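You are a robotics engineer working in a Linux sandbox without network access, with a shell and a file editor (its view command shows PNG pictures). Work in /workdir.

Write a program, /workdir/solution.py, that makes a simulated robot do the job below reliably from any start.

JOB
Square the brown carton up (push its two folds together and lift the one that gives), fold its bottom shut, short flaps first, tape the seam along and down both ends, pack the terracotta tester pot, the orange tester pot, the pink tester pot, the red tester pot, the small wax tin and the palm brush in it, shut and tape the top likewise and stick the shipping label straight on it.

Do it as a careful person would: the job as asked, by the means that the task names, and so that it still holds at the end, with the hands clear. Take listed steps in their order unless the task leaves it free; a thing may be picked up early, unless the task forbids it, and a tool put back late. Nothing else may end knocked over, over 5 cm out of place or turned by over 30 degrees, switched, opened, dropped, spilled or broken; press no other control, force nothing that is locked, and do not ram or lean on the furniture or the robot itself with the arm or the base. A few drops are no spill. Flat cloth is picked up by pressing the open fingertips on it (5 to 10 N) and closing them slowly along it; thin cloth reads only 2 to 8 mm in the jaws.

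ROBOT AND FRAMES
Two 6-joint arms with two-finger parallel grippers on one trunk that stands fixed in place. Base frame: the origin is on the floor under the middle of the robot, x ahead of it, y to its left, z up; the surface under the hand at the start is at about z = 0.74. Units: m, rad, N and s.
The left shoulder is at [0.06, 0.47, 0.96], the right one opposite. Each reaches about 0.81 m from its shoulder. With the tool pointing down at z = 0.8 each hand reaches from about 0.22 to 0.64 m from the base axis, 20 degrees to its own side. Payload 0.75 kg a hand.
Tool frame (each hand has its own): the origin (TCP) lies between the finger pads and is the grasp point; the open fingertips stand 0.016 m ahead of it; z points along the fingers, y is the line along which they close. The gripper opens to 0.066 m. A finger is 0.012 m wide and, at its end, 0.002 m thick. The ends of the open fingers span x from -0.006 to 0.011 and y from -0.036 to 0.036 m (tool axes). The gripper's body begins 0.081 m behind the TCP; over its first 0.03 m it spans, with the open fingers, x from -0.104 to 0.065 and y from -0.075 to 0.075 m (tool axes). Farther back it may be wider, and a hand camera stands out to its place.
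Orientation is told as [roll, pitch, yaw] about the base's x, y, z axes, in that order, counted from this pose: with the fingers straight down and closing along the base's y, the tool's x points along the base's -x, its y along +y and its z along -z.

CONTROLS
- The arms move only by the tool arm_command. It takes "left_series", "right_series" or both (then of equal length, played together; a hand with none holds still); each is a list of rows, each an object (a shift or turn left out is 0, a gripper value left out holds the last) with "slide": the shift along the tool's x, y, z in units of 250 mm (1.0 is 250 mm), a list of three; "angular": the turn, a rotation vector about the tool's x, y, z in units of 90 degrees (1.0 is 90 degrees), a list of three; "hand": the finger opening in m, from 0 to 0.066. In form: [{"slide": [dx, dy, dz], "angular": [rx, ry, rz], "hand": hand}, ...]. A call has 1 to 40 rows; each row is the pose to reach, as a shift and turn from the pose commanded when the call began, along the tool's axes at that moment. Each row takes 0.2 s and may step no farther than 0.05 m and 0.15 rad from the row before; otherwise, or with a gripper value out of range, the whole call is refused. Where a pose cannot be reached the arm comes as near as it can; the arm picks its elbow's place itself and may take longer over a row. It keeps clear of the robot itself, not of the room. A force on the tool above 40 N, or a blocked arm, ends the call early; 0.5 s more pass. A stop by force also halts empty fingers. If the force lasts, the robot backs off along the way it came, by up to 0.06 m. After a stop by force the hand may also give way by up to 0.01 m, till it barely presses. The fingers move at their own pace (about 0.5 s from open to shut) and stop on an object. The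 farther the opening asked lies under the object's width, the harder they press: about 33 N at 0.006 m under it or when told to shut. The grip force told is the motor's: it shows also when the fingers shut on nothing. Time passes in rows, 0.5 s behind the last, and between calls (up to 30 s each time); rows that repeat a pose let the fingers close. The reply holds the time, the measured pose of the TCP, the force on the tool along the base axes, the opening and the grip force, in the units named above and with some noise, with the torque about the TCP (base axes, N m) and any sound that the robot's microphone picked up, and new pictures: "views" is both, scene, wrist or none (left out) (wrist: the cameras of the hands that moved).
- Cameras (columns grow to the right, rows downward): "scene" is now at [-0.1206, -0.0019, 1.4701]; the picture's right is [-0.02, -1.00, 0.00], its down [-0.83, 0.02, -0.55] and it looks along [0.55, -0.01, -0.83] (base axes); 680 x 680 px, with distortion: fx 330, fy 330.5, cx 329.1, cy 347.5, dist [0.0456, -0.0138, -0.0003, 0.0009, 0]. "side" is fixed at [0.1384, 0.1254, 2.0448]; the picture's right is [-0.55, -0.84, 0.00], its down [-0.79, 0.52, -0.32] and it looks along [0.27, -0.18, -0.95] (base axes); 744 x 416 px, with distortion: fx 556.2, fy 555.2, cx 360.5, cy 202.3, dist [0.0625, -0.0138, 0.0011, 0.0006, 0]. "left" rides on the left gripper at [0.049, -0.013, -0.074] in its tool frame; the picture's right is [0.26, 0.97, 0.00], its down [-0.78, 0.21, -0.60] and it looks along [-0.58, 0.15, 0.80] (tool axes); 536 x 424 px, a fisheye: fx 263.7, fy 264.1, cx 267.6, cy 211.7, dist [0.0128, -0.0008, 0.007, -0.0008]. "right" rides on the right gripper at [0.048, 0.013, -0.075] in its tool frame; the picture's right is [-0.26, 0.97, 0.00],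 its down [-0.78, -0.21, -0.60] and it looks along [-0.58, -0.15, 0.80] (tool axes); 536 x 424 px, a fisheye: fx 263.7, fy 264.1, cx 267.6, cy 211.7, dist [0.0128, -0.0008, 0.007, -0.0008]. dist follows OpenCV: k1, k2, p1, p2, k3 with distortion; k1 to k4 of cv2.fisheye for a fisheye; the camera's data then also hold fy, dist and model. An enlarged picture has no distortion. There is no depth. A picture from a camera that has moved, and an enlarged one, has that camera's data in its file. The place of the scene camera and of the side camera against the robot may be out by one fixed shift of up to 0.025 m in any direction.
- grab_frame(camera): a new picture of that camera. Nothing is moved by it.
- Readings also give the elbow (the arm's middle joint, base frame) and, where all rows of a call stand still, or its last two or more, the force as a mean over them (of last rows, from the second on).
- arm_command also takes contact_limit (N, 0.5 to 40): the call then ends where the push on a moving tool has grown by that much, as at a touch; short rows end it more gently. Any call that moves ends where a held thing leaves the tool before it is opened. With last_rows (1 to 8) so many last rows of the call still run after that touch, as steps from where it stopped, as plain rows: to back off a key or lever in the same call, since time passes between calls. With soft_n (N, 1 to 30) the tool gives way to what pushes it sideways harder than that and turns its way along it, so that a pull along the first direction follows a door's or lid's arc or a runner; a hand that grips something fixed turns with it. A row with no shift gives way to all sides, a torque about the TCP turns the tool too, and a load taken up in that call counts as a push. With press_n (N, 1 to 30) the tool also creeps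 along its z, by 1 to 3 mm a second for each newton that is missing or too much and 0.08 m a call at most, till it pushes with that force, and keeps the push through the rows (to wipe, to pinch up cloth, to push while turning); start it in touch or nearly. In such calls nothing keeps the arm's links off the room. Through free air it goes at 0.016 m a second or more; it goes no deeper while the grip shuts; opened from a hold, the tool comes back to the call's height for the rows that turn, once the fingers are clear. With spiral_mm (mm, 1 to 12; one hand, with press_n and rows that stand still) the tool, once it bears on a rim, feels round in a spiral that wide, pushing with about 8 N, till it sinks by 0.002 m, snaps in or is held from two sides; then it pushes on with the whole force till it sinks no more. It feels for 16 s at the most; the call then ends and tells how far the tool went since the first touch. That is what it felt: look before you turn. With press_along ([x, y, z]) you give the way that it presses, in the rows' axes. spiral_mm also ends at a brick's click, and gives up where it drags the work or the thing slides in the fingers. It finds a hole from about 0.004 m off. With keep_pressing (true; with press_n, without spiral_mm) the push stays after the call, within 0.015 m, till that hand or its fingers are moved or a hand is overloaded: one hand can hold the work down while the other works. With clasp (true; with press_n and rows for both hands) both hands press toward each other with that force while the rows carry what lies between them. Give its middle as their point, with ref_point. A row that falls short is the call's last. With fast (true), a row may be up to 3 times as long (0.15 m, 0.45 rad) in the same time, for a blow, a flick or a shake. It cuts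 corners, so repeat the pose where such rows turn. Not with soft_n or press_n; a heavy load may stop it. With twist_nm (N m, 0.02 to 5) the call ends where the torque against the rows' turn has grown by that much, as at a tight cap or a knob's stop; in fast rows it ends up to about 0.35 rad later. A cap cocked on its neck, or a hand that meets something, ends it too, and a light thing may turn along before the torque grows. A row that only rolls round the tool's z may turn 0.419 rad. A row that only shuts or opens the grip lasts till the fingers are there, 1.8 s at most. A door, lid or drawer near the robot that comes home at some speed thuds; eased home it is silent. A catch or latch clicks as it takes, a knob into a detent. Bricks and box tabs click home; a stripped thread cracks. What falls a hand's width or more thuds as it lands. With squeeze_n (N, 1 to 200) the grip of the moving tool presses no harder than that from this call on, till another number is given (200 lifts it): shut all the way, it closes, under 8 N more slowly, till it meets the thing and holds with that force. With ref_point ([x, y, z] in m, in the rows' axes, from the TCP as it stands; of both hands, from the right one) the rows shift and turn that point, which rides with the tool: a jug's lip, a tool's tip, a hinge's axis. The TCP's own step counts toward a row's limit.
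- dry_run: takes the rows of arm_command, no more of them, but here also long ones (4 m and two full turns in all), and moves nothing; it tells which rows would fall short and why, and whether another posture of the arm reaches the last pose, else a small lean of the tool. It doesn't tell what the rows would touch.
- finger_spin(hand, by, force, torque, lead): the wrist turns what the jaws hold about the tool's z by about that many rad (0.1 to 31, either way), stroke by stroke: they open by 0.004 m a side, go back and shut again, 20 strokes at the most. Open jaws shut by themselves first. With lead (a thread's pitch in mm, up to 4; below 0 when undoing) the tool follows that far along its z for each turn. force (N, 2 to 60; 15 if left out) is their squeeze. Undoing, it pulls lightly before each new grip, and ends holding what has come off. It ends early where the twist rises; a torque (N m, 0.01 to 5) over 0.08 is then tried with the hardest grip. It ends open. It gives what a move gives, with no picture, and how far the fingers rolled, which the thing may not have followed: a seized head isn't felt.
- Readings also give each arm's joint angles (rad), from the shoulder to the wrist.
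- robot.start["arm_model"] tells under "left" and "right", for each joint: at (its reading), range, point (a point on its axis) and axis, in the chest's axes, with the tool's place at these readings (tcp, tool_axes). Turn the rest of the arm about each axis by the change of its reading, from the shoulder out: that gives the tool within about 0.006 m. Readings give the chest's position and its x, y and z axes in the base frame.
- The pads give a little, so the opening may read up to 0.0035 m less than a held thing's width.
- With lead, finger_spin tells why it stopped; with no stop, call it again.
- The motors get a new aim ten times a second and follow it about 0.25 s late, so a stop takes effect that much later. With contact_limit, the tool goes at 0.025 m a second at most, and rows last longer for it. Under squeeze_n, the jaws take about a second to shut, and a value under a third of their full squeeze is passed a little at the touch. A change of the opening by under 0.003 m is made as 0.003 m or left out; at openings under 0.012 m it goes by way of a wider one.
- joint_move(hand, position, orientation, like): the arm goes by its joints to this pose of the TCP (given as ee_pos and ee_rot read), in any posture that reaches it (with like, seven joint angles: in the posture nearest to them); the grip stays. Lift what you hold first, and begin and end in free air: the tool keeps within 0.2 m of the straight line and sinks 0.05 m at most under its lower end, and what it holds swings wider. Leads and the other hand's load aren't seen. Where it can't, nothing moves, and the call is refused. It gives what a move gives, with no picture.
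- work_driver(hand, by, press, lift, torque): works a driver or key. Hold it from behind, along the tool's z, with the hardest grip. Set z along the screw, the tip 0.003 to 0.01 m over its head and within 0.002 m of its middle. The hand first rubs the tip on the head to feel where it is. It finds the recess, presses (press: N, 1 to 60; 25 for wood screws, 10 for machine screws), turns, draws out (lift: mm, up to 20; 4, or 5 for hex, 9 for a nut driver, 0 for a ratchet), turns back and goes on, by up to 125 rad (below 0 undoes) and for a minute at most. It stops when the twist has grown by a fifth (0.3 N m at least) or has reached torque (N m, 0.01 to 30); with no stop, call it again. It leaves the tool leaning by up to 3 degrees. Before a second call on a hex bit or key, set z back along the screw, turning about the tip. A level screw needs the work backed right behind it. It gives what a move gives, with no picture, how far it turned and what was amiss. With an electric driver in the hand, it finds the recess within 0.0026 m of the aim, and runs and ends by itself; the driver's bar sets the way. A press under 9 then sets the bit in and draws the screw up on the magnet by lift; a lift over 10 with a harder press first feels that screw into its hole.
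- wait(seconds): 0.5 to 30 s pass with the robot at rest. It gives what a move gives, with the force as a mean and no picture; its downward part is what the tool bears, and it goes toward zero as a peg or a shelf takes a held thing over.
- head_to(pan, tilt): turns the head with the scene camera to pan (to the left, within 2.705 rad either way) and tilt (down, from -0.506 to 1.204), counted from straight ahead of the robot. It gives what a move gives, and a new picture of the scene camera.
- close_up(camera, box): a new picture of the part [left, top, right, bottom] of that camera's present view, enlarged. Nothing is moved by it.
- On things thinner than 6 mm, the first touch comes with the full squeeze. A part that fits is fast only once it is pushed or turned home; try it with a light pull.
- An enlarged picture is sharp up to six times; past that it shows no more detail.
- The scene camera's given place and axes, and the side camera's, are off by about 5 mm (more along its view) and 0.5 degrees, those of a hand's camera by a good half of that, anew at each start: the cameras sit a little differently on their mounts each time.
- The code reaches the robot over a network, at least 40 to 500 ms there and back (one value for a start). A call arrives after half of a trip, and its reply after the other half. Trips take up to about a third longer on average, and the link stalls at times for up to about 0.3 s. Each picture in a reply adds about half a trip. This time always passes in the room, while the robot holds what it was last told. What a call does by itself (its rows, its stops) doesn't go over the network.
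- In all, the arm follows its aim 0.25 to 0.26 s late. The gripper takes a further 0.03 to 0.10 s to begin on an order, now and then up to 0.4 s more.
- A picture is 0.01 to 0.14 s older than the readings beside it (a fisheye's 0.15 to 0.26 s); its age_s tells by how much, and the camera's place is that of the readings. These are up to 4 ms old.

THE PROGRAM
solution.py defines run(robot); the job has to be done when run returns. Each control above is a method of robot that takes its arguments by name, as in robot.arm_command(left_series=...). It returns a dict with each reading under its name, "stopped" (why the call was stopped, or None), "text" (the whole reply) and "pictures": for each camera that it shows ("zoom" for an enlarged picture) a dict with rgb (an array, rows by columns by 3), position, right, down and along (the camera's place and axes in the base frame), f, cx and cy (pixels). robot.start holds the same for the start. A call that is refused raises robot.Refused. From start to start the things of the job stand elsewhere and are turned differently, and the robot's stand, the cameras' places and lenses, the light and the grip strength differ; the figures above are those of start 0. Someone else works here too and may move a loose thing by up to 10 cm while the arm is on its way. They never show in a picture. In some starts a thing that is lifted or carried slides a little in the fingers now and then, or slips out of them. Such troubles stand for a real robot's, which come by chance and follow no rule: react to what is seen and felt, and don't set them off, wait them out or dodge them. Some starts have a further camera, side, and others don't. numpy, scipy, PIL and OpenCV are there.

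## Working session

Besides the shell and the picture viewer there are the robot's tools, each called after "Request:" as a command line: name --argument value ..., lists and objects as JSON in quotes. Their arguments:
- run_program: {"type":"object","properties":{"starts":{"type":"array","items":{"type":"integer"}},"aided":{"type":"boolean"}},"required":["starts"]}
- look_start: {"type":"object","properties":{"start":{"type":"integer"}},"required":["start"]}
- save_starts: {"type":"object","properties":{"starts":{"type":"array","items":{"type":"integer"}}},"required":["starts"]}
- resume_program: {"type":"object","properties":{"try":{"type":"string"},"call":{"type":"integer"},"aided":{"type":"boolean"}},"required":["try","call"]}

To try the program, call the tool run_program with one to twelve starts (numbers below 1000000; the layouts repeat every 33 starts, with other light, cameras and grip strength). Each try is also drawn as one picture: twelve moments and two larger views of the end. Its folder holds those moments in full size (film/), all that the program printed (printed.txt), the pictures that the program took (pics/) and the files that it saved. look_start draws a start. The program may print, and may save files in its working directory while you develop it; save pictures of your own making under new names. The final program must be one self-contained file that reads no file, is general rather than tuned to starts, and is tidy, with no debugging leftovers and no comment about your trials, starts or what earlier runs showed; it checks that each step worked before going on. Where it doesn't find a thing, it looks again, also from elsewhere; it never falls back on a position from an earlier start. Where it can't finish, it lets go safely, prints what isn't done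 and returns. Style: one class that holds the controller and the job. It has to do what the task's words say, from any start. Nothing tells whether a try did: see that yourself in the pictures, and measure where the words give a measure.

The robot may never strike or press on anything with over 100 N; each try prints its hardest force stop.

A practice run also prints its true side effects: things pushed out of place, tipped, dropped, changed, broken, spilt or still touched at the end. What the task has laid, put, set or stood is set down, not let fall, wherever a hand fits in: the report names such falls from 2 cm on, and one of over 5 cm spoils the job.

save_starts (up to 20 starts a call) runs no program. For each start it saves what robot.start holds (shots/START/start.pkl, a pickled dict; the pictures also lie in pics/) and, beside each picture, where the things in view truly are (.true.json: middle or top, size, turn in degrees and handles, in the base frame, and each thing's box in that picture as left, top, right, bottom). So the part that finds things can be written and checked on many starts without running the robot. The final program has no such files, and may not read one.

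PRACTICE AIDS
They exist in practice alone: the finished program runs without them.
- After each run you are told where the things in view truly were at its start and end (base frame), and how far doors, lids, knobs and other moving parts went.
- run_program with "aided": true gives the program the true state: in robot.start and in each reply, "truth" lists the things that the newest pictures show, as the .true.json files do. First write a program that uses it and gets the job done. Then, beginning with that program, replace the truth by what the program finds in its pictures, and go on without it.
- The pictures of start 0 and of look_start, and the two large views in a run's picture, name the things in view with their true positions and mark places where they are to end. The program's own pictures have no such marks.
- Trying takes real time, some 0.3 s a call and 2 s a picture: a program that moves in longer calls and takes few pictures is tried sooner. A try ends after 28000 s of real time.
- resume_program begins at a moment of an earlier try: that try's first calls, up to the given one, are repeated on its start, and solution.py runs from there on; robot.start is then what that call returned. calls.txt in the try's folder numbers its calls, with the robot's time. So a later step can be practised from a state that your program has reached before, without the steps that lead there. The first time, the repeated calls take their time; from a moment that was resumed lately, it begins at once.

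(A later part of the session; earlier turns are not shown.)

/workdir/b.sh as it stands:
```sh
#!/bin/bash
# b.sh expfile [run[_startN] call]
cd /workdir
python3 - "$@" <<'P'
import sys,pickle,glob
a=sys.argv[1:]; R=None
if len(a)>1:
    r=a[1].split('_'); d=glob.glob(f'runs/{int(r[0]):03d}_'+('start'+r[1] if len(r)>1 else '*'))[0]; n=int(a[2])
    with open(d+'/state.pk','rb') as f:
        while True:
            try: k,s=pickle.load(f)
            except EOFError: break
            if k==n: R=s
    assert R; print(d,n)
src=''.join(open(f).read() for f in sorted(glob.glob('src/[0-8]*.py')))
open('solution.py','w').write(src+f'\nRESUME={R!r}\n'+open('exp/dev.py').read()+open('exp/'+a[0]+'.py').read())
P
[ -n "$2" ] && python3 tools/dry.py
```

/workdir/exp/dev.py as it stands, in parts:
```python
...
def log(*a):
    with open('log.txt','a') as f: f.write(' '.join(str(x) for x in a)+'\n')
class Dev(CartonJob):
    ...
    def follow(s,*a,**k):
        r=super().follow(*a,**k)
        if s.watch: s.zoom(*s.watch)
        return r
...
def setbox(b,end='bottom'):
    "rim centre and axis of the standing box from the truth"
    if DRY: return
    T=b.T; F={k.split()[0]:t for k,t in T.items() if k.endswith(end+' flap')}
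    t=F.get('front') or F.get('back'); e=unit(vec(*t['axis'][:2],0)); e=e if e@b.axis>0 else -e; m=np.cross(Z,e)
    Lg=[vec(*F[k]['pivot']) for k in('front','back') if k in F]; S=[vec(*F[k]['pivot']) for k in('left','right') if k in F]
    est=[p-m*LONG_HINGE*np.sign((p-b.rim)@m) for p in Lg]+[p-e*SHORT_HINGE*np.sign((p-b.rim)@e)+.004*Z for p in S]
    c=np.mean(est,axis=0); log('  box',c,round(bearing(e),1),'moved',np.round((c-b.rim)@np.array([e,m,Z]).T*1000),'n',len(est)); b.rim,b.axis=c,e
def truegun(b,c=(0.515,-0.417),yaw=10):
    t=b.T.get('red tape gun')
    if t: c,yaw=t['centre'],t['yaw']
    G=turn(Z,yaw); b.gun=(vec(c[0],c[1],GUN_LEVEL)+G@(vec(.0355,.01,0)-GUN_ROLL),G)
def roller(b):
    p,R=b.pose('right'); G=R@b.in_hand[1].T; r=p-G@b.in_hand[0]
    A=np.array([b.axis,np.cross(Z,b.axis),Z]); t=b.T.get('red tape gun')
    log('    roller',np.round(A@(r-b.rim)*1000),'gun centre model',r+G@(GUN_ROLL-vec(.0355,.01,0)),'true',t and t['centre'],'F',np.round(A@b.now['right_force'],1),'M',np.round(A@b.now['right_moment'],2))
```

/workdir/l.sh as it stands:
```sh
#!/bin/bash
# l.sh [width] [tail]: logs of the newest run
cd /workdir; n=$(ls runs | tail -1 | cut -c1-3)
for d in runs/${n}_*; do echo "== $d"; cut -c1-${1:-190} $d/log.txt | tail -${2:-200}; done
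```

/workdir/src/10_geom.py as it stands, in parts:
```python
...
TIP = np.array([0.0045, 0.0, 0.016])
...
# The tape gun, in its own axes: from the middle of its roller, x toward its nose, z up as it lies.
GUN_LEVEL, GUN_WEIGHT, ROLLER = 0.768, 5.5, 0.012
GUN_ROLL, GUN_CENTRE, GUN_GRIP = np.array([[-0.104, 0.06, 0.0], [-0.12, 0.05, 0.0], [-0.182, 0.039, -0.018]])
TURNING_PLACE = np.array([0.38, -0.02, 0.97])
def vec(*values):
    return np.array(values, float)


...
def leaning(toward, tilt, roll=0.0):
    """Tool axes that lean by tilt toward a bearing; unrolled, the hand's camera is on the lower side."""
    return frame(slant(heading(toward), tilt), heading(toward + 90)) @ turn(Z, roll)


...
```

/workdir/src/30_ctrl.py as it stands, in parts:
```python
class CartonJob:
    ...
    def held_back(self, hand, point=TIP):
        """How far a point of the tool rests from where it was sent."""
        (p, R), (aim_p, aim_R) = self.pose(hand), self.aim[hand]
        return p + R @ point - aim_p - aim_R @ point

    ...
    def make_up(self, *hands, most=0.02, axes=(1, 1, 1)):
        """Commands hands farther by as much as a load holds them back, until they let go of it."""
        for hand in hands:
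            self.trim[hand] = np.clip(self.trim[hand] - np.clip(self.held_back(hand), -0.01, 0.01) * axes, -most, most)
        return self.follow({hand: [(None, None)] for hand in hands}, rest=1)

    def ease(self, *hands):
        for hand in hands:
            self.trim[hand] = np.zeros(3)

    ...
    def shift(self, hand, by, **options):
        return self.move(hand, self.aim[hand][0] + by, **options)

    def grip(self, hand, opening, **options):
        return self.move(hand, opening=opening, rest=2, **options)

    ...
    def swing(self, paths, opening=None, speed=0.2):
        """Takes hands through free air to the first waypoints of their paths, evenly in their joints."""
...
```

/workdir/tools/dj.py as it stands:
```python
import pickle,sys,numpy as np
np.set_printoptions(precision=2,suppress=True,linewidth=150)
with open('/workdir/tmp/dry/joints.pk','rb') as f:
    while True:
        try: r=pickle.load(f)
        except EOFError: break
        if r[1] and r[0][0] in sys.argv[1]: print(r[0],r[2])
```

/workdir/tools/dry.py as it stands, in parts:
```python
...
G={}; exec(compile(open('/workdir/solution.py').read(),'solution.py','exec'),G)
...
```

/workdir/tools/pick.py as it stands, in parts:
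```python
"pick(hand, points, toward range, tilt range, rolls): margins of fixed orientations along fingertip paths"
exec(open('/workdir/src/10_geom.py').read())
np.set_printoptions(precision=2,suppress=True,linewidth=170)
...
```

View /workdir/tmp/m.png

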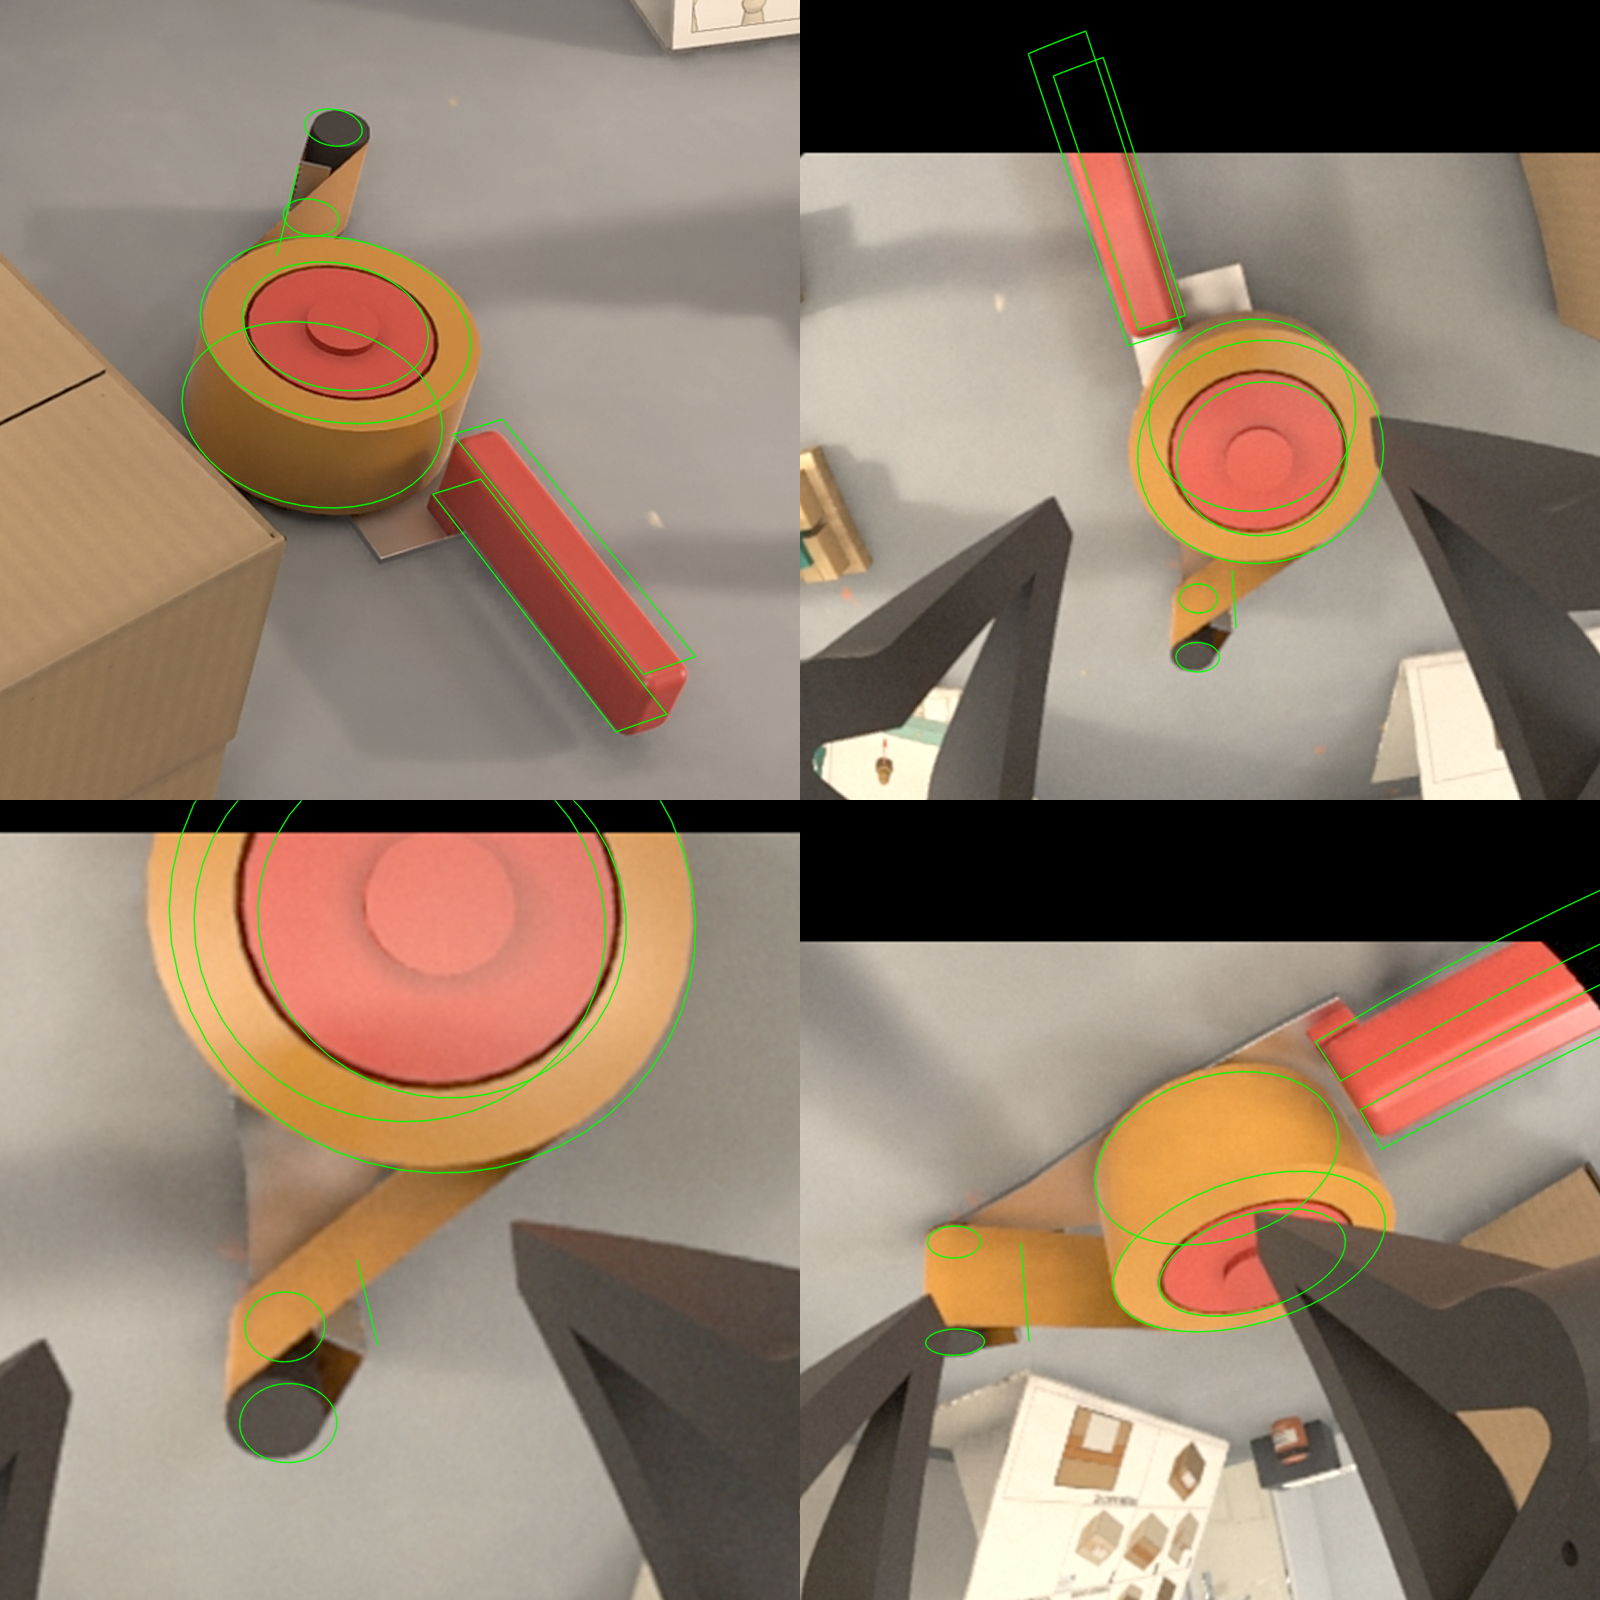

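```bash
cd /workdir && python3 - <<'P'
s=open('src/10_geom.py').read()
s=s.replace("GUN_LEVEL, GUN_WEIGHT, ROLLER = 0.768, 5.5, 0.012","GUN_LEVEL, GUN_WEIGHT, ROLLER = 0.768, 3.5, 0.012")
s=s.replace("[[-0.104, 0.06, 0.0], [-0.12, 0.05, 0.0], [-0.182, 0.039, -0.018]]","[[-0.106, 0.06, 0.0], [-0.12, 0.05, 0.0], [-0.181, 0.0345, -0.018]]")
open('src/10_geom.py','w').write(s)
s=open('exp/dev.py').read()
s=s.replace("G@(vec(.0355,.01,0)-GUN_ROLL)","G@vec(.1385,-.0525,0)").replace("r+G@(GUN_ROLL-vec(.0355,.01,0))","r-G@vec(.1385,-.0525,0)")
s+='''def inhand(b,t=36,z=-.021):
    R=leaning(0,t); b.in_hand=(vec(-.181,.0345,z)-R@TIP,R); b.carried['right']=(GUN_WEIGHT,R.T@(GUN_CENTRE-b.in_hand[0]),-R.T@b.in_hand[0])
'''
open('exp/dev.py','w').write(s)
P
cat > exp/e38.py <<'E'
def script(b):
    self=b; b.ease('right'); inhand(b); b.watch=None
    b.make_up('left',axes=(1,1,0)); b.make_up('left',axes=(1,1,0))
    b.shift('right',.1*Z)
    b.watch=(vec(.42,-.25,.95),.36); g=b.gun_at; A=b.axis
    b.swing({'right':[g(.19,.02,25),g(.13,-.05,25),g(0,.02,0),g(-.05,.02,-20)]}); roller(b); setbox(b)
    b.follow({'right':[g(.14,-.05,25)]}); roller(b)
    for p in ([g(.1254,-.05,25,-2*A)],[g(.1254,-.05,25,-5*A)],[g(.1254,-.02,25,-4*A+1*Z)],[g(.1254,0,22,-4*A+Z)],
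        [g(.122,.010,15,-3*A-2*Z),g(.11,.014,10,-1*A-6*Z)],[g(.07,.014,0,-A-8*Z)],[g(.02,.014,0,-A-8*Z)]):
        b.follow({'right':p},speed=.04); roller(b)
E
./b.sh e38 52 130; python3 tools/dj.py r
```

```text
runs/052_start22 130
DRY #133: joint step 0.26
DRY t=23 Traceback (most recent call last):
  File "solution.py", line 871, in run
  File "solution.py", line 935, in script
  File "solution.py", line 827, in follow
  File "solution.py", line 508, in follow
  File "solution.py", line 849, in play
  File "solution.py", line 481, in play
  File "solution.py", line 471, in led_rows
RuntimeError: the right hand can't reach [ 0.452 -0.302  1.116] (joints [ 0.363 -0.307  1.984  0.174  0.524  3.1  ])

right [ 0.08 -0.03  2.1   0.05  0.46 -0.2 ]
right [-0.17 -0.15  1.87  0.96  0.85  2.36]
right [-0.01 -0.13  2.14  1.16  0.62  2.11]
right [ 0.05 -0.17  2.16  1.19  0.59  2.17]
right [ 0.07 -0.17  2.16  1.24  0.61  2.21]
right [ 0.06 -0.21  2.08  1.11  0.65  2.37]
right [ 0.11 -0.25  2.02  0.96  0.63  2.53]
right [ 0.35 -0.32  1.97  0.19  0.51  2.99]
```

Request:
resume_program --try "052_start22" --call 130 --aided true

```text
start 22: the program ran to its end; ended at 346 s after 18 calls; force stops 0; side effects: kit carton back bottom is still touched; kit carton front bottom is still touched; kit gun is still touched; picture: runs/053_start22/film.png
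truly, at the start (base frame, m): brown carton middle [0.48, -0.005, 0.742], turned -90.0 degrees; terracotta tester pot middle [0.656, 0.117, 0.766], turned 44.0 degrees; brown carton inside top [0.435, -0.005, 0.823], turned -90.0 degrees; orange tester pot middle [0.316, 0.181, 0.766], turned 121.0 degrees; pink tester pot middle [0.449, 0.139, 0.766], turned -119.0 degrees; red tester pot middle [0.467, 0.268, 0.766], turned -69.0 degrees; small wax tin middle [0.548, 0.328, 0.754], turned -126.0 degrees; palm brush middle [0.35, 0.31, 0.771], turned 65.0 degrees; shipping label middle [0.64, 0.225, 0.815], turned -90.0 degrees; brown carton left bottom flap middle [0.393, 0.025, 0.748], turned to 0.0 degrees (shut 90.0, open 0.0); brown carton front bottom flap middle [0.389, -0.005, 0.742], turned to 0.0 degrees (shut 90.0, open 0.0); brown carton left wall middle [0.48, 0.025, 0.748], turned to 2.0 degrees (shut 90.0, open 0.0); brown carton back bottom flap middle [0.389, -0.165, 0.751], turned to 0.0 degrees (shut 90.0, open 0.0); brown carton back wall middle [0.48, -0.165, 0.751], turned to 178.0 degrees (shut 90.0, open 0.0); brown carton left top flap middle [0.567, 0.025, 0.748], turned to 0.0 degrees (shut 90.0, open 0.0); brown carton front top flap middle [0.571, -0.005, 0.742], turned to 0.0 degrees (shut 90.0, open 0.0)
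truly, at the end (base frame, m): brown carton middle [0.297, -0.173, 0.872], turned -73.0 degrees; terracotta tester pot middle [0.656, 0.117, 0.766], turned 44.0 degrees; brown carton inside top [0.374, -0.148, 0.917], turned -73.0 degrees; orange tester pot middle [0.316, 0.181, 0.766], turned 121.0 degrees; pink tester pot middle [0.449, 0.139, 0.766], turned -119.0 degrees; red tester pot middle [0.467, 0.268, 0.766], turned -69.0 degrees; small wax tin middle [0.548, 0.328, 0.754], turned -126.0 degrees; palm brush middle [0.35, 0.31, 0.771], turned 65.0 degrees; shipping label middle [0.64, 0.225, 0.815], turned -90.0 degrees; brown carton left bottom flap middle [0.353, -0.08, 0.918], turned to 90.0 degrees (shut 90.0, open 0.0); red tape gun middle [0.454, -0.328, 1.063], turned 109.0 degrees; brown carton left wall middle [0.342, -0.042, 0.871], turned to 89.7 degrees (shut 90.0, open 0.0); brown carton back bottom flap middle [0.414, -0.136, 0.924], turned to 90.3 degrees (shut 90.0, open 0.0); brown carton front bottom flap middle [0.335, -0.16, 0.923], turned to 90.3 degrees (shut 90.0, open 0.0); brown carton back wall middle [0.453, -0.125, 0.874], turned to 90.3 degrees (shut 90.0, open 0.0); brown carton left top flap middle [0.344, -0.044, 0.783], turned to 0.5 degrees (shut 90.0, open 0.0)
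truly, parts that move: brown carton left bottom flap turns from 90 (shut) to 0 (open) degrees: 0 at the start, 0 to 90 on the way, 90 at the end; brown carton front bottom flap turns from 90 (shut) to 0 (open) degrees: 0 at the start, 0 to 90.3 on the way, 90.3 at the end; brown carton left wall turns from 90 (shut) to 0 (open) degrees: 2 at the start, 2 to 89.7 on the way, 89.7 at the end; brown carton back bottom flap turns from 90 (shut) to 0 (open) degrees: 0 at the start, 0 to 90.3 on the way, 90.3 at the end; brown carton back wall turns from 90 (shut) to 0 (open) degrees: 178 at the start, 90.3 to 178 on the way, 90.3 at the end; brown carton left top flap turns from 90 (shut) to 0 (open) degrees: 0 at the start, 0 to 0.5 on the way, 0.5 at the end; brown carton front top flap turns from 90 (shut) to 0 (open) degrees: 0 at the start, 0 to 0 on the way, 0 at the end; brown carton right bottom flap turns from 90 (shut) to 0 (open) degrees: 90 at the start, 90 to 90 on the way, 90 at the end
```

```bash
cd /workdir && ./l.sh 200 95 | sed 's/| red tape gun \[[^]]*\]//'; python3 tools/m.py last -c 5 -s 360
```

```text
== runs/053_start22
#131 t=323 l tip=[ 0.354 -0.075  0.924] d=[-4 -1 -1] dR=[ 1  0 -1] F=[-4  4 16] o=50.3 g=0
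#132 t=324 l tip=[ 0.358 -0.073  0.925] d=[0 1 0] dR=[ 1  0 -1] F=[-3  3 16] o=50.3 g=0
#133 t=325 r tip=[ 0.48  -0.435  0.908] d=[ 3  7 -4] dR=[2 0 0] F=[  0   0 -11] o=21.7 g=33
#135 t=336 r tip=[ 0.517 -0.424  1.094] d=[ 2 -1  2] dR=[ 3  0 -1] F=[ -1   0 -10] o=21.7 g=33
  @136 brown carton [0.309, -0.182, 0.872] y-69.0 t90  y105.0 t93 | Bb=90 Bw=90 Fb=90 Lb=90 Lt=-0 Lw=90
    roller [183.   7.  27.] gun centre model [ 0.497 -0.427  1.047] true [0.504, -0.43, 1.052] F [-0.6 -0.7 -9.9] M [-0.03 -0.3  -0.04]
  box [ 0.385 -0.152  0.923] -68.8 moved [-2. -3.  1.] n 3
#137 t=337 r tip=[ 0.497 -0.374  1.024] d=[3 2 1] dR=[ 3  0 -1] F=[ 3  0 -1] o=21.7 g=34
  @138 brown carton [0.309, -0.182, 0.872] y-69.0 t90  y105.0 t93 | Bb=90 Bw=90 Fb=90 Lb=90 Lt=-0 Lw=90
    roller [132.   9. -44.] gun centre model [ 0.477 -0.377  0.977] true [0.483, -0.38, 0.982] F [ 1.   2.6 -0.6] M [-0.08 -0.06  0.03]
#139 t=338 r tip=[ 0.492 -0.361  1.027] d=[4 1 5] dR=[ 5  1 -2] F=[11 -4 -5] o=21.7 g=32
  @140 brown carton [0.303, -0.174, 0.875] y-69.0 t89  y105.0 t93 | Bb=90 Bw=90 Fb=90 Lb=90 Lw=90 Rb=90
    roller [113.  11. -36.] gun centre model [ 0.472 -0.362  0.981] true [0.477, -0.365, 0.986] F [ 7.3  8.8 -4.6] M [-0.01 -0.49  0.15]
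#141 t=340 r tip=[ 0.493 -0.357  1.032] d=[ 4  5 10] dR=[ 8  1 -3] F=[10 -7 -5] o=22.3 g=33
  @142 brown carton [0.295, -0.166, 0.876] y-72.0 t88  y106.0 t92 | Bb=90 Bw=90 Fb=90 Lb=90 Lw=90 Rb=90
    roller [102.  17. -25.] gun centre model [ 0.471 -0.356  0.986] true [0.477, -0.361, 0.991] F [10.   6.6 -4.6] M [-0.07 -1.09  0.01]
#143 t=341 r tip=[ 0.492 -0.354  1.064] d=[ 3  8 12] dR=[ 9  2 -3] F=[  2  -4 -10] o=22.3 g=32
  @144 brown carton [0.292, -0.164, 0.876] y-73.0 t88  y107.0 t92 | Bb=90 Bw=90 Fb=90 Lb=90 Lw=90 Rb=90
    roller [96. 16. 10.] gun centre model [ 0.47  -0.352  1.018] true [0.476, -0.358, 1.023] F [  5.    0.5 -10.3] M [ 0.12 -0.74 -0.21]
#145 t=343 r tip=[ 0.483 -0.333  1.089] d=[-3 21 11] dR=[11  2 -1] F=[  1  -1 -10] o=21.9 g=33
  @146 brown carton [0.296, -0.172, 0.872] y-73.0 t89  y106.0 t93 | Bb=90 Bw=90 Fb=90 Lb=90 Lt=0 Lw=90
    roller [76. 11. 33.] gun centre model [ 0.461 -0.332  1.043] true [0.467, -0.336, 1.048] F [ 1.4  0.5 -9.8] M [ 0.03 -0.06  0.09]
#147 t=346 r tip=[ 0.466 -0.31   1.102] d=[-2 -1 -7] dR=[-1  0  1] F=[ 0 -1 -6] o=21.7 g=34
  @148 brown carton [0.297, -0.173, 0.872] y-73.0 t89  y109.0 t91 | Bb=90 Bw=90 Fb=90 Lb=90 Lt=0 Lw=90
    roller [112.  -5.   7.] gun centre model [ 0.45  -0.327  1.057] true [0.454, -0.328, 1.063] F [ 1.2 -0.3 -5.6] M [ 0.06 -0.    0.01]
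Traceback (most recent call last):
  File "solution.py", line 871, in run
  File "solution.py", line 935, in script
  File "solution.py", line 827, in follow
  File "solution.py", line 508, in follow
  File "solution.py", line 849, in play
  File "solution.py", line 481, in play
  File "solution.py", line 471, in led_rows
RuntimeError: the right hand can't reach [ 0.451 -0.308  1.115] (joints [ 0.337 -0.316  1.994  0.235  0.529  3.046])
runs/053_start22 8
```

View /workdir/tmp/m.png

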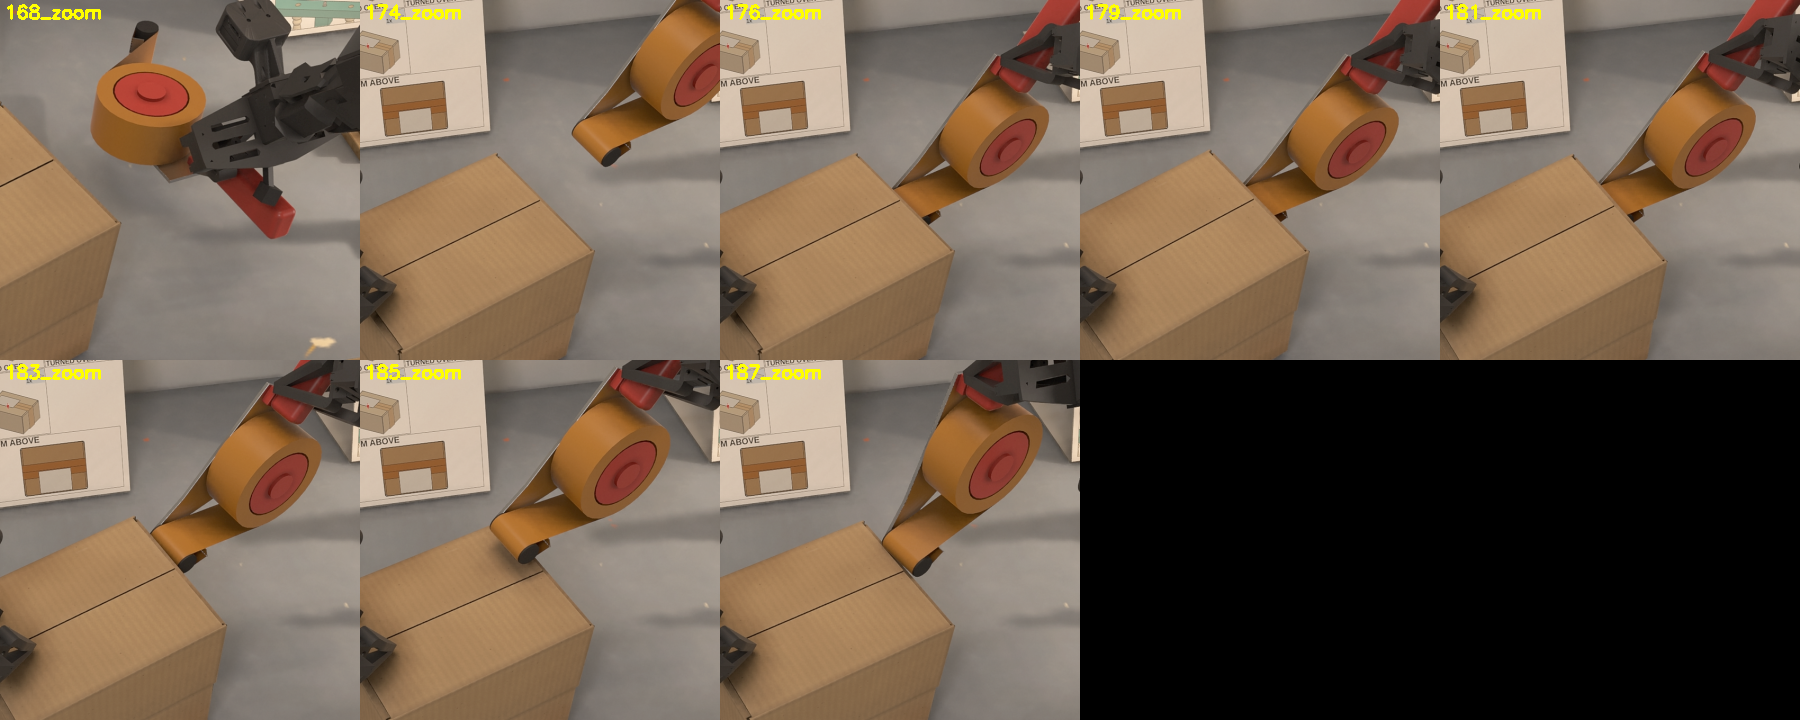

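```bash
cd /workdir && sed -i 's/def inhand(b,t=36,z=-.021):/def inhand(b,t=37.5,z=-.021):/; s/vec(-.181,.0345,z)-R@TIP/vec(-.178,.031,z)-R@TIP/' exp/dev.py && cat > exp/e39.py <<'E'
def script(b):
    self=b; inhand(b)
    b.watch=(vec(.41,-.21,.96),.26); g=b.gun_at; A=b.axis
    def go(*p,**k): b.follow({'right':list(p)},speed=.04,**k); roller(b); log('     left',np.round(b.held_back('left')*1000),np.round(b.now['left_force']))
    go(g(.16,.04,25),g(.095,.03,20)); 
    go(g(.095,.014,20,-4*Z)); go(g(.095,.014,20,-12*Z))
    go(g(.06,.014,20,-12*Z)); go(g(.03,.014,20,-12*Z)); go(g(.03,.035,20,0))
    go(g(.03,.014,20,-12*Z)); go(g(.08,.014,20,-12*Z)); go(g(.08,.035,20,0))
E
./b.sh e39 53 138; python3 tools/dj.py r
```

```text
runs/053_start22 138
DRY t=9 Traceback (most recent call last):
  File "solution.py", line 871, in run
  File "solution.py", line 932, in script
  File "solution.py", line 929, in go
  File "solution.py", line 827, in follow
  File "solution.py", line 508, in follow
  File "solution.py", line 849, in play
  File "solution.py", line 481, in play
  File "solution.py", line 471, in led_rows
RuntimeError: the right hand can't reach [ 0.437 -0.271  1.099] (joints [ 0.4   -0.297  2.038  0.406  0.485  3.077])

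right [ 0.24 -0.31  1.97  0.55  0.6   2.83]
right [ 0.24 -0.28  2.02  0.54  0.56  2.74]
right [ 0.24 -0.27  2.04  0.41  0.58  2.68]
right [ 0.37 -0.3   2.05  0.27  0.52  2.89]
```

Request:
resume_program --try "053_start22" --call 138 --aided true

```text
start 22: the program ran to its end; ended at 348 s after 8 calls; force stops 0; side effects: kit carton back bottom is still touched; kit carton front bottom is still touched; kit gun is still touched; picture: runs/054_start22/film.png
truly, at the start (base frame, m): brown carton middle [0.48, -0.005, 0.742], turned -90.0 degrees; terracotta tester pot middle [0.656, 0.117, 0.766], turned 44.0 degrees; brown carton inside top [0.435, -0.005, 0.823], turned -90.0 degrees; orange tester pot middle [0.316, 0.181, 0.766], turned 121.0 degrees; pink tester pot middle [0.449, 0.139, 0.766], turned -119.0 degrees; red tester pot middle [0.467, 0.268, 0.766], turned -69.0 degrees; small wax tin middle [0.548, 0.328, 0.754], turned -126.0 degrees; palm brush middle [0.35, 0.31, 0.771], turned 65.0 degrees; shipping label middle [0.64, 0.225, 0.815], turned -90.0 degrees; brown carton left bottom flap middle [0.393, 0.025, 0.748], turned to 0.0 degrees (shut 90.0, open 0.0); brown carton front bottom flap middle [0.389, -0.005, 0.742], turned to 0.0 degrees (shut 90.0, open 0.0); brown carton left wall middle [0.48, 0.025, 0.748], turned to 2.0 degrees (shut 90.0, open 0.0); brown carton back bottom flap middle [0.389, -0.165, 0.751], turned to 0.0 degrees (shut 90.0, open 0.0); brown carton back wall middle [0.48, -0.165, 0.751], turned to 178.0 degrees (shut 90.0, open 0.0); brown carton left top flap middle [0.567, 0.025, 0.748], turned to 0.0 degrees (shut 90.0, open 0.0); brown carton front top flap middle [0.571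, -0.005, 0.742], turned to 0.0 degrees (shut 90.0, open 0.0)
truly, at the end (base frame, m): brown carton middle [0.307, -0.184, 0.871], turned -69.0 degrees; terracotta tester pot middle [0.656, 0.117, 0.766], turned 44.0 degrees; brown carton inside top [0.384, -0.155, 0.916], turned -69.0 degrees; orange tester pot middle [0.316, 0.181, 0.766], turned 121.0 degrees; pink tester pot middle [0.449, 0.139, 0.766], turned -119.0 degrees; red tester pot middle [0.467, 0.268, 0.766], turned -69.0 degrees; small wax tin middle [0.548, 0.328, 0.754], turned -126.0 degrees; palm brush middle [0.35, 0.31, 0.771], turned 65.0 degrees; shipping label middle [0.64, 0.225, 0.815], turned -90.0 degrees; brown carton left bottom flap middle [0.358, -0.089, 0.918], turned to 90.0 degrees (shut 90.0, open 0.0); brown carton left wall middle [0.344, -0.05, 0.871], turned to 89.7 degrees (shut 90.0, open 0.0); red tape gun middle [0.442, -0.309, 1.047], turned 115.0 degrees; brown carton back bottom flap middle [0.422, -0.141, 0.922], turned to 90.3 degrees (shut 90.0, open 0.0); brown carton front bottom flap middle [0.345, -0.169, 0.922], turned to 90.3 degrees (shut 90.0, open 0.0); brown carton back wall middle [0.46, -0.126, 0.871], turned to 90.3 degrees (shut 90.0, open 0.0); brown carton left top flap middle [0.344, -0.05, 0.784], turned to -0.0 degrees (shut 90.0, open 0.0)
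truly, parts that move: brown carton left bottom flap turns from 90 (shut) to 0 (open) degrees: 0 at the start, 0 to 90 on the way, 90 at the end; brown carton front bottom flap turns from 90 (shut) to 0 (open) degrees: 0 at the start, 0 to 90.3 on the way, 90.3 at the end; brown carton left wall turns from 90 (shut) to 0 (open) degrees: 2 at the start, 2 to 89.7 on the way, 89.7 at the end; brown carton back bottom flap turns from 90 (shut) to 0 (open) degrees: 0 at the start, 0 to 90.3 on the way, 90.3 at the end; brown carton back wall turns from 90 (shut) to 0 (open) degrees: 178 at the start, 90.3 to 178 on the way, 90.3 at the end; brown carton left top flap turns from 90 (shut) to 0 (open) degrees: 0 at the start, 0 to 0 on the way, -0 at the end; brown carton front top flap turns from 90 (shut) to 0 (open) degrees: 0 at the start, 0 to 0 on the way, 0 at the end
```

```bash
cd /workdir && ./l.sh 200 95 | sed 's/| red tape gun \[[^]]*\]//; s/| Bb.*//'; python3 tools/m.py last -c 5 -s 360
```

```text
== runs/054_start22
#139 t=342 r tip=[ 0.472 -0.318  1.113] d=[ 1 -1  4] dR=[ 3  0 -1] F=[ 8  0 -2] o=21.7 g=33
  @140 brown carton [0.309, -0.182, 0.872] y-69.0 t90  y108.0 t91 
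    roller [89.  6. 37.] gun centre model [ 0.455 -0.329  1.068] true [0.458, -0.326, 1.07] F [ 3.1  7.6 -2.4] M [-0.05 -0.01  0.12]
     left [ 2.  1. -1.] [-3.  1. 16.]
#141 t=344 r tip=[ 0.472 -0.321  1.094] d=[ 1 -4  1] dR=[-1 -1  1] F=[1 1 5] o=21.9 g=33
    ['heard: rip']
  @142 brown carton [0.309, -0.183, 0.871] y-69.0 t90  y112.0 t90 
    roller [102.   1.  13.] gun centre model [ 0.456 -0.335  1.05 ] true [0.458, -0.332, 1.052] F [-0.4  1.2  5.4] M [-0.26  0.39  0.06]
     left [ 2.  1. -0.] [-2.  1. 17.]
#143 t=345 r tip=[ 0.473 -0.329  1.086] d=[  2 -12  -7] dR=[-7 -3  3] F=[ 4 -1 11] o=24.8 g=34
  @144 brown carton [0.307, -0.184, 0.871] y-69.0 t90  y115.0 t88 
    roller [130.  -7.  -4.] gun centre model [ 0.459 -0.349  1.043] true [0.457, -0.338, 1.046] F [ 2.   3.4 10.9] M [ 0.1   1.6  -0.02]
     left [ 2.  1. -0.] [-1.  1. 16.]
#145 t=347 r tip=[ 0.458 -0.299  1.086] d=[ -1 -15  -7] dR=[-8 -3  3] F=[ 6 -1  8] o=24.8 g=33
    ['heard: rip']
  @146 brown carton [0.307, -0.184, 0.871] y-69.0 t90  y115.0 t88 
    roller [100. -10.  -5.] gun centre model [ 0.444 -0.32   1.043] true [0.442, -0.309, 1.047] F [3.3 5.  7.8] M [-0.07  0.92  0.08]
     left [ 3.  1. -0.] [-2.  0. 16.]
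Traceback (most recent call last):
  File "solution.py", line 871, in run
  File "solution.py", line 932, in script
  File "solution.py", line 929, in go
  File "solution.py", line 827, in follow
  File "solution.py", line 508, in follow
  File "solution.py", line 849, in play
  File "solution.py", line 481, in play
  File "solution.py", line 471, in led_rows
RuntimeError: the right hand can't reach [ 0.437 -0.271  1.099] (joints [ 0.4   -0.297  2.038  0.406  0.485  3.077])
runs/054_start22 5
```

View /workdir/tmp/m.png

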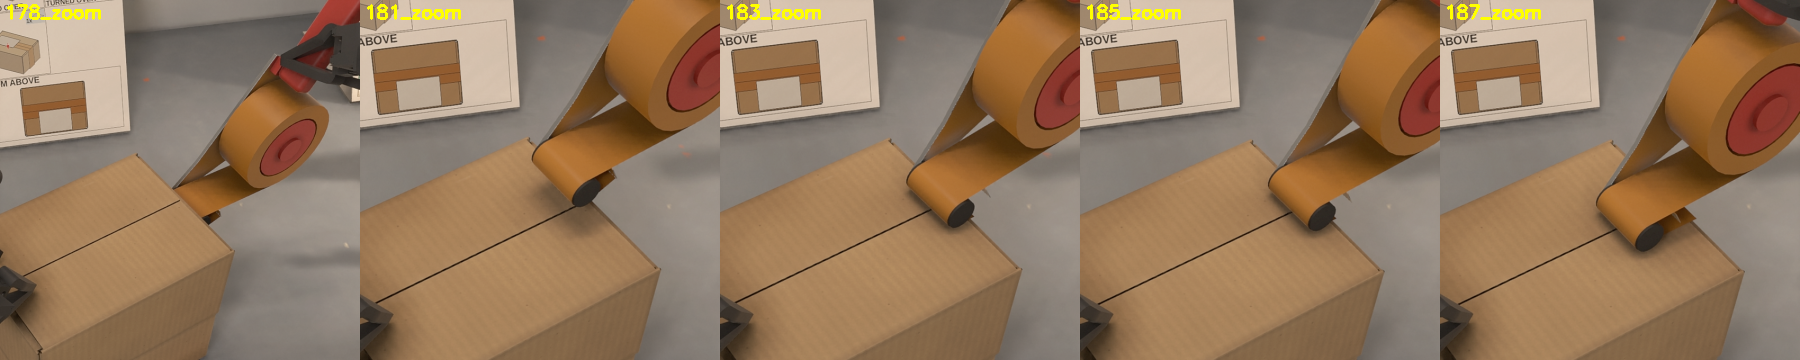

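```bash
cd /workdir && python3 - <<'P'
import cv2,numpy as np
ims=[cv2.imread(f'runs/054_start22/pics/{i}_zoom.png') for i in (181,183,185,187)]
crop=lambda im,x,y,s: cv2.resize((255*(im[y:y+s,x:x+s]/255.)**0.7).astype(np.uint8),(480,480),interpolation=cv2.INTER_CUBIC)
cv2.imwrite('tmp/m.png',np.hstack([crop(im,290,230,280) for im in ims]))
P
tail -12 runs/054_start22/calls.txt | cut -c1-200; cat runs/054_start22/printed.txt | head
```

```text
135 335.5 s arm_command
136 335.7 s close_up
137 337.0 s arm_command
138 337.2 s close_up
139 342.3 s arm_command
140 342.5 s close_up
141 343.6 s arm_command
142 343.8 s close_up
143 345.4 s arm_command
144 345.5 s close_up
145 347.2 s arm_command
146 347.4 s close_up
```

View /workdir/tmp/m.png

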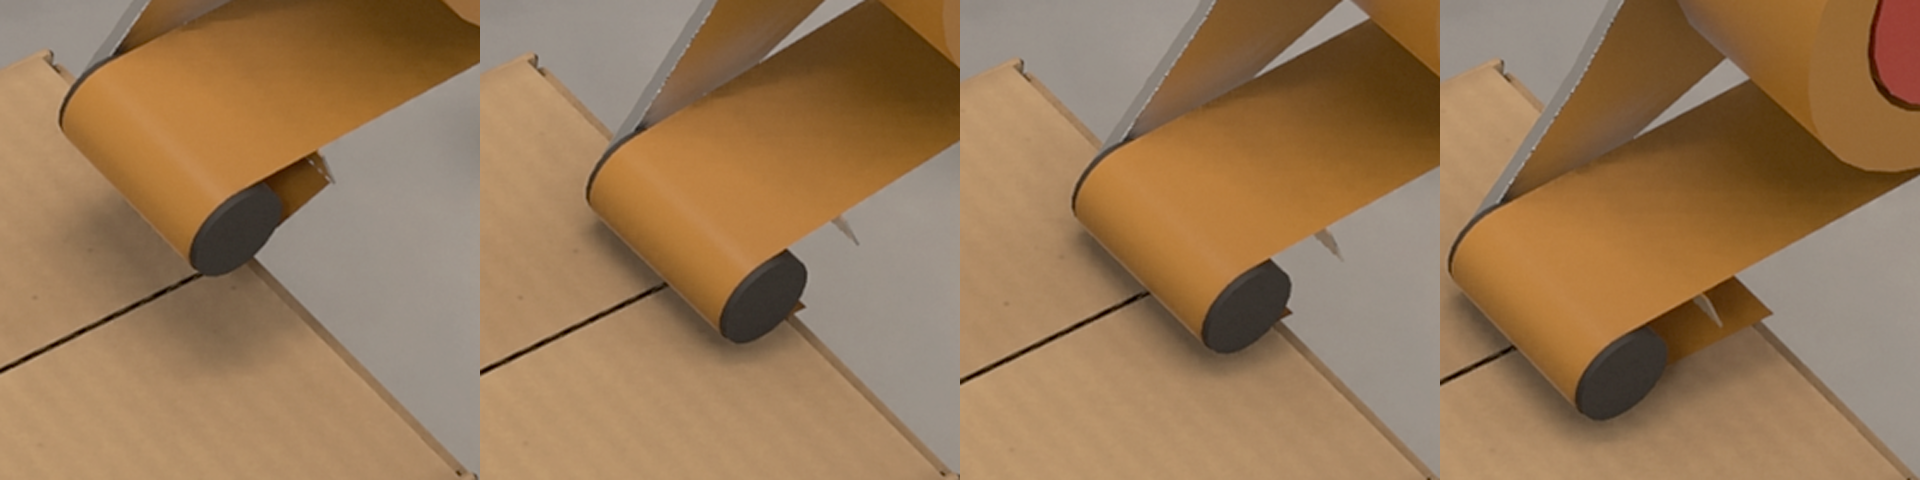

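```bash
cd /workdir
cat > exp/e39.py <<'E'
def script(b):
    self=b; inhand(b)
    b.watch=(vec(.42,-.25,.96),.2); g=b.gun_at; A=b.axis
    def go(*p,**k): b.follow({'right':list(p)},speed=.04,**k); roller(b)
    go(g(.07,.014,25,-3*Z)); go(g(.05,.014,30,-3*Z-2*A));  go(g(.05,.035,30,0)); go(g(.04,.05,30,0)); go(g(.03,.035,30,0)); go(g(.03,.014,30,-3*Z))
    go(g(.04,.014,40,-3*Z)); go(g(.05,.014,50,-3*Z)); go(g(.06,.014,58,-3*Z)); go(g(.06,.014,66,-3*Z)); go(g(.05,.05,55,0)); go(g(.1,.09,45,0))
E
./b.sh e39 54 146; python3 tools/dj.py r | tail -3
```

```text
runs/054_start22 146
DRY t=20 ok
right [-0.17  0.15  2.2   1.55  1.1   2.05]
right [-0.06 -0.11  2.12  1.42  0.93  2.34]
right [-0.13 -0.17  1.89  1.12  0.99  2.58]
```

Request:
resume_program --try "054_start22" --call 146 --aided true

```text
start 22: the program ran to its end; ended at 370 s after 24 calls; force stops 0; side effects: kit carton back bottom is still touched; kit carton front bottom is still touched; kit gun is still touched; picture: runs/055_start22/film.png
truly, at the start (base frame, m): brown carton middle [0.48, -0.005, 0.742], turned -90.0 degrees; terracotta tester pot middle [0.656, 0.117, 0.766], turned 44.0 degrees; brown carton inside top [0.435, -0.005, 0.823], turned -90.0 degrees; orange tester pot middle [0.316, 0.181, 0.766], turned 121.0 degrees; pink tester pot middle [0.449, 0.139, 0.766], turned -119.0 degrees; red tester pot middle [0.467, 0.268, 0.766], turned -69.0 degrees; small wax tin middle [0.548, 0.328, 0.754], turned -126.0 degrees; palm brush middle [0.35, 0.31, 0.771], turned 65.0 degrees; shipping label middle [0.64, 0.225, 0.815], turned -90.0 degrees; brown carton left bottom flap middle [0.393, 0.025, 0.748], turned to 0.0 degrees (shut 90.0, open 0.0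); brown carton front bottom flap middle [0.389, -0.005, 0.742], turned to 0.0 degrees (shut 90.0, open 0.0); brown carton left wall middle [0.48, 0.025, 0.748], turned to 2.0 degrees (shut 90.0, open 0.0); brown carton back bottom flap middle [0.389, -0.165, 0.751], turned to 0.0 degrees (shut 90.0, open 0.0); brown carton back wall middle [0.48, -0.165, 0.751], turned to 178.0 degrees (shut 90.0, open 0.0); brown carton left top flap middle [0.567, 0.025, 0.748], turned to 0.0 degrees (shut 90.0, open 0.0); brown carton front top flap middle [0.571, -0.005, 0.742], turned to 0.0 degrees (shut 90.0, open 0.0)
truly, at the end (base frame, m): brown carton middle [0.307, -0.183, 0.872], turned -69.0 degrees; terracotta tester pot middle [0.656, 0.117, 0.766], turned 44.0 degrees; brown carton inside top [0.383, -0.153, 0.917], turned -69.0 degrees; orange tester pot middle [0.316, 0.181, 0.766], turned 121.0 degrees; pink tester pot middle [0.449, 0.139, 0.766], turned -119.0 degrees; red tester pot middle [0.467, 0.268, 0.766], turned -69.0 degrees; small wax tin middle [0.548, 0.328, 0.754], turned -126.0 degrees; palm brush middle [0.35, 0.31, 0.771], turned 65.0 degrees; shipping label middle [0.64, 0.225, 0.815], turned -90.0 degrees; brown carton left bottom flap middle [0.358, -0.087, 0.918], turned to 90.0 degrees (shut 90.0, open 0.0); red tape gun middle [0.476, -0.37, 1.087], turned 110.0 degrees; brown carton left wall middle [0.344, -0.049, 0.871], turned to 89.7 degrees (shut 90.0, open 0.0); brown carton back bottom flap middle [0.422, -0.139, 0.923], turned to 90.3 degrees (shut 90.0, open 0.0); brown carton front bottom flap middle [0.345, -0.168, 0.922], turned to 90.3 degrees (shut 90.0, open 0.0); brown carton back wall middle [0.461, -0.125, 0.872],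 turned to 90.3 degrees (shut 90.0, open 0.0); brown carton left top flap middle [0.345, -0.05, 0.784], turned to -0.0 degrees (shut 90.0, open 0.0)
truly, parts that move: brown carton left bottom flap turns from 90 (shut) to 0 (open) degrees: 0 at the start, 0 to 90 on the way, 90 at the end; brown carton front bottom flap turns from 90 (shut) to 0 (open) degrees: 0 at the start, 0 to 90.3 on the way, 90.3 at the end; brown carton left wall turns from 90 (shut) to 0 (open) degrees: 2 at the start, 2 to 89.7 on the way, 89.7 at the end; brown carton back bottom flap turns from 90 (shut) to 0 (open) degrees: 0 at the start, 0 to 90.3 on the way, 90.3 at the end; brown carton back wall turns from 90 (shut) to 0 (open) degrees: 178 at the start, 90.3 to 178 on the way, 90.3 at the end; brown carton left top flap turns from 90 (shut) to 0 (open) degrees: 0 at the start, 0 to 0 on the way, -0 at the end; brown carton front top flap turns from 90 (shut) to 0 (open) degrees: 0 at the start, 0 to 0 on the way, 0 at the end
```

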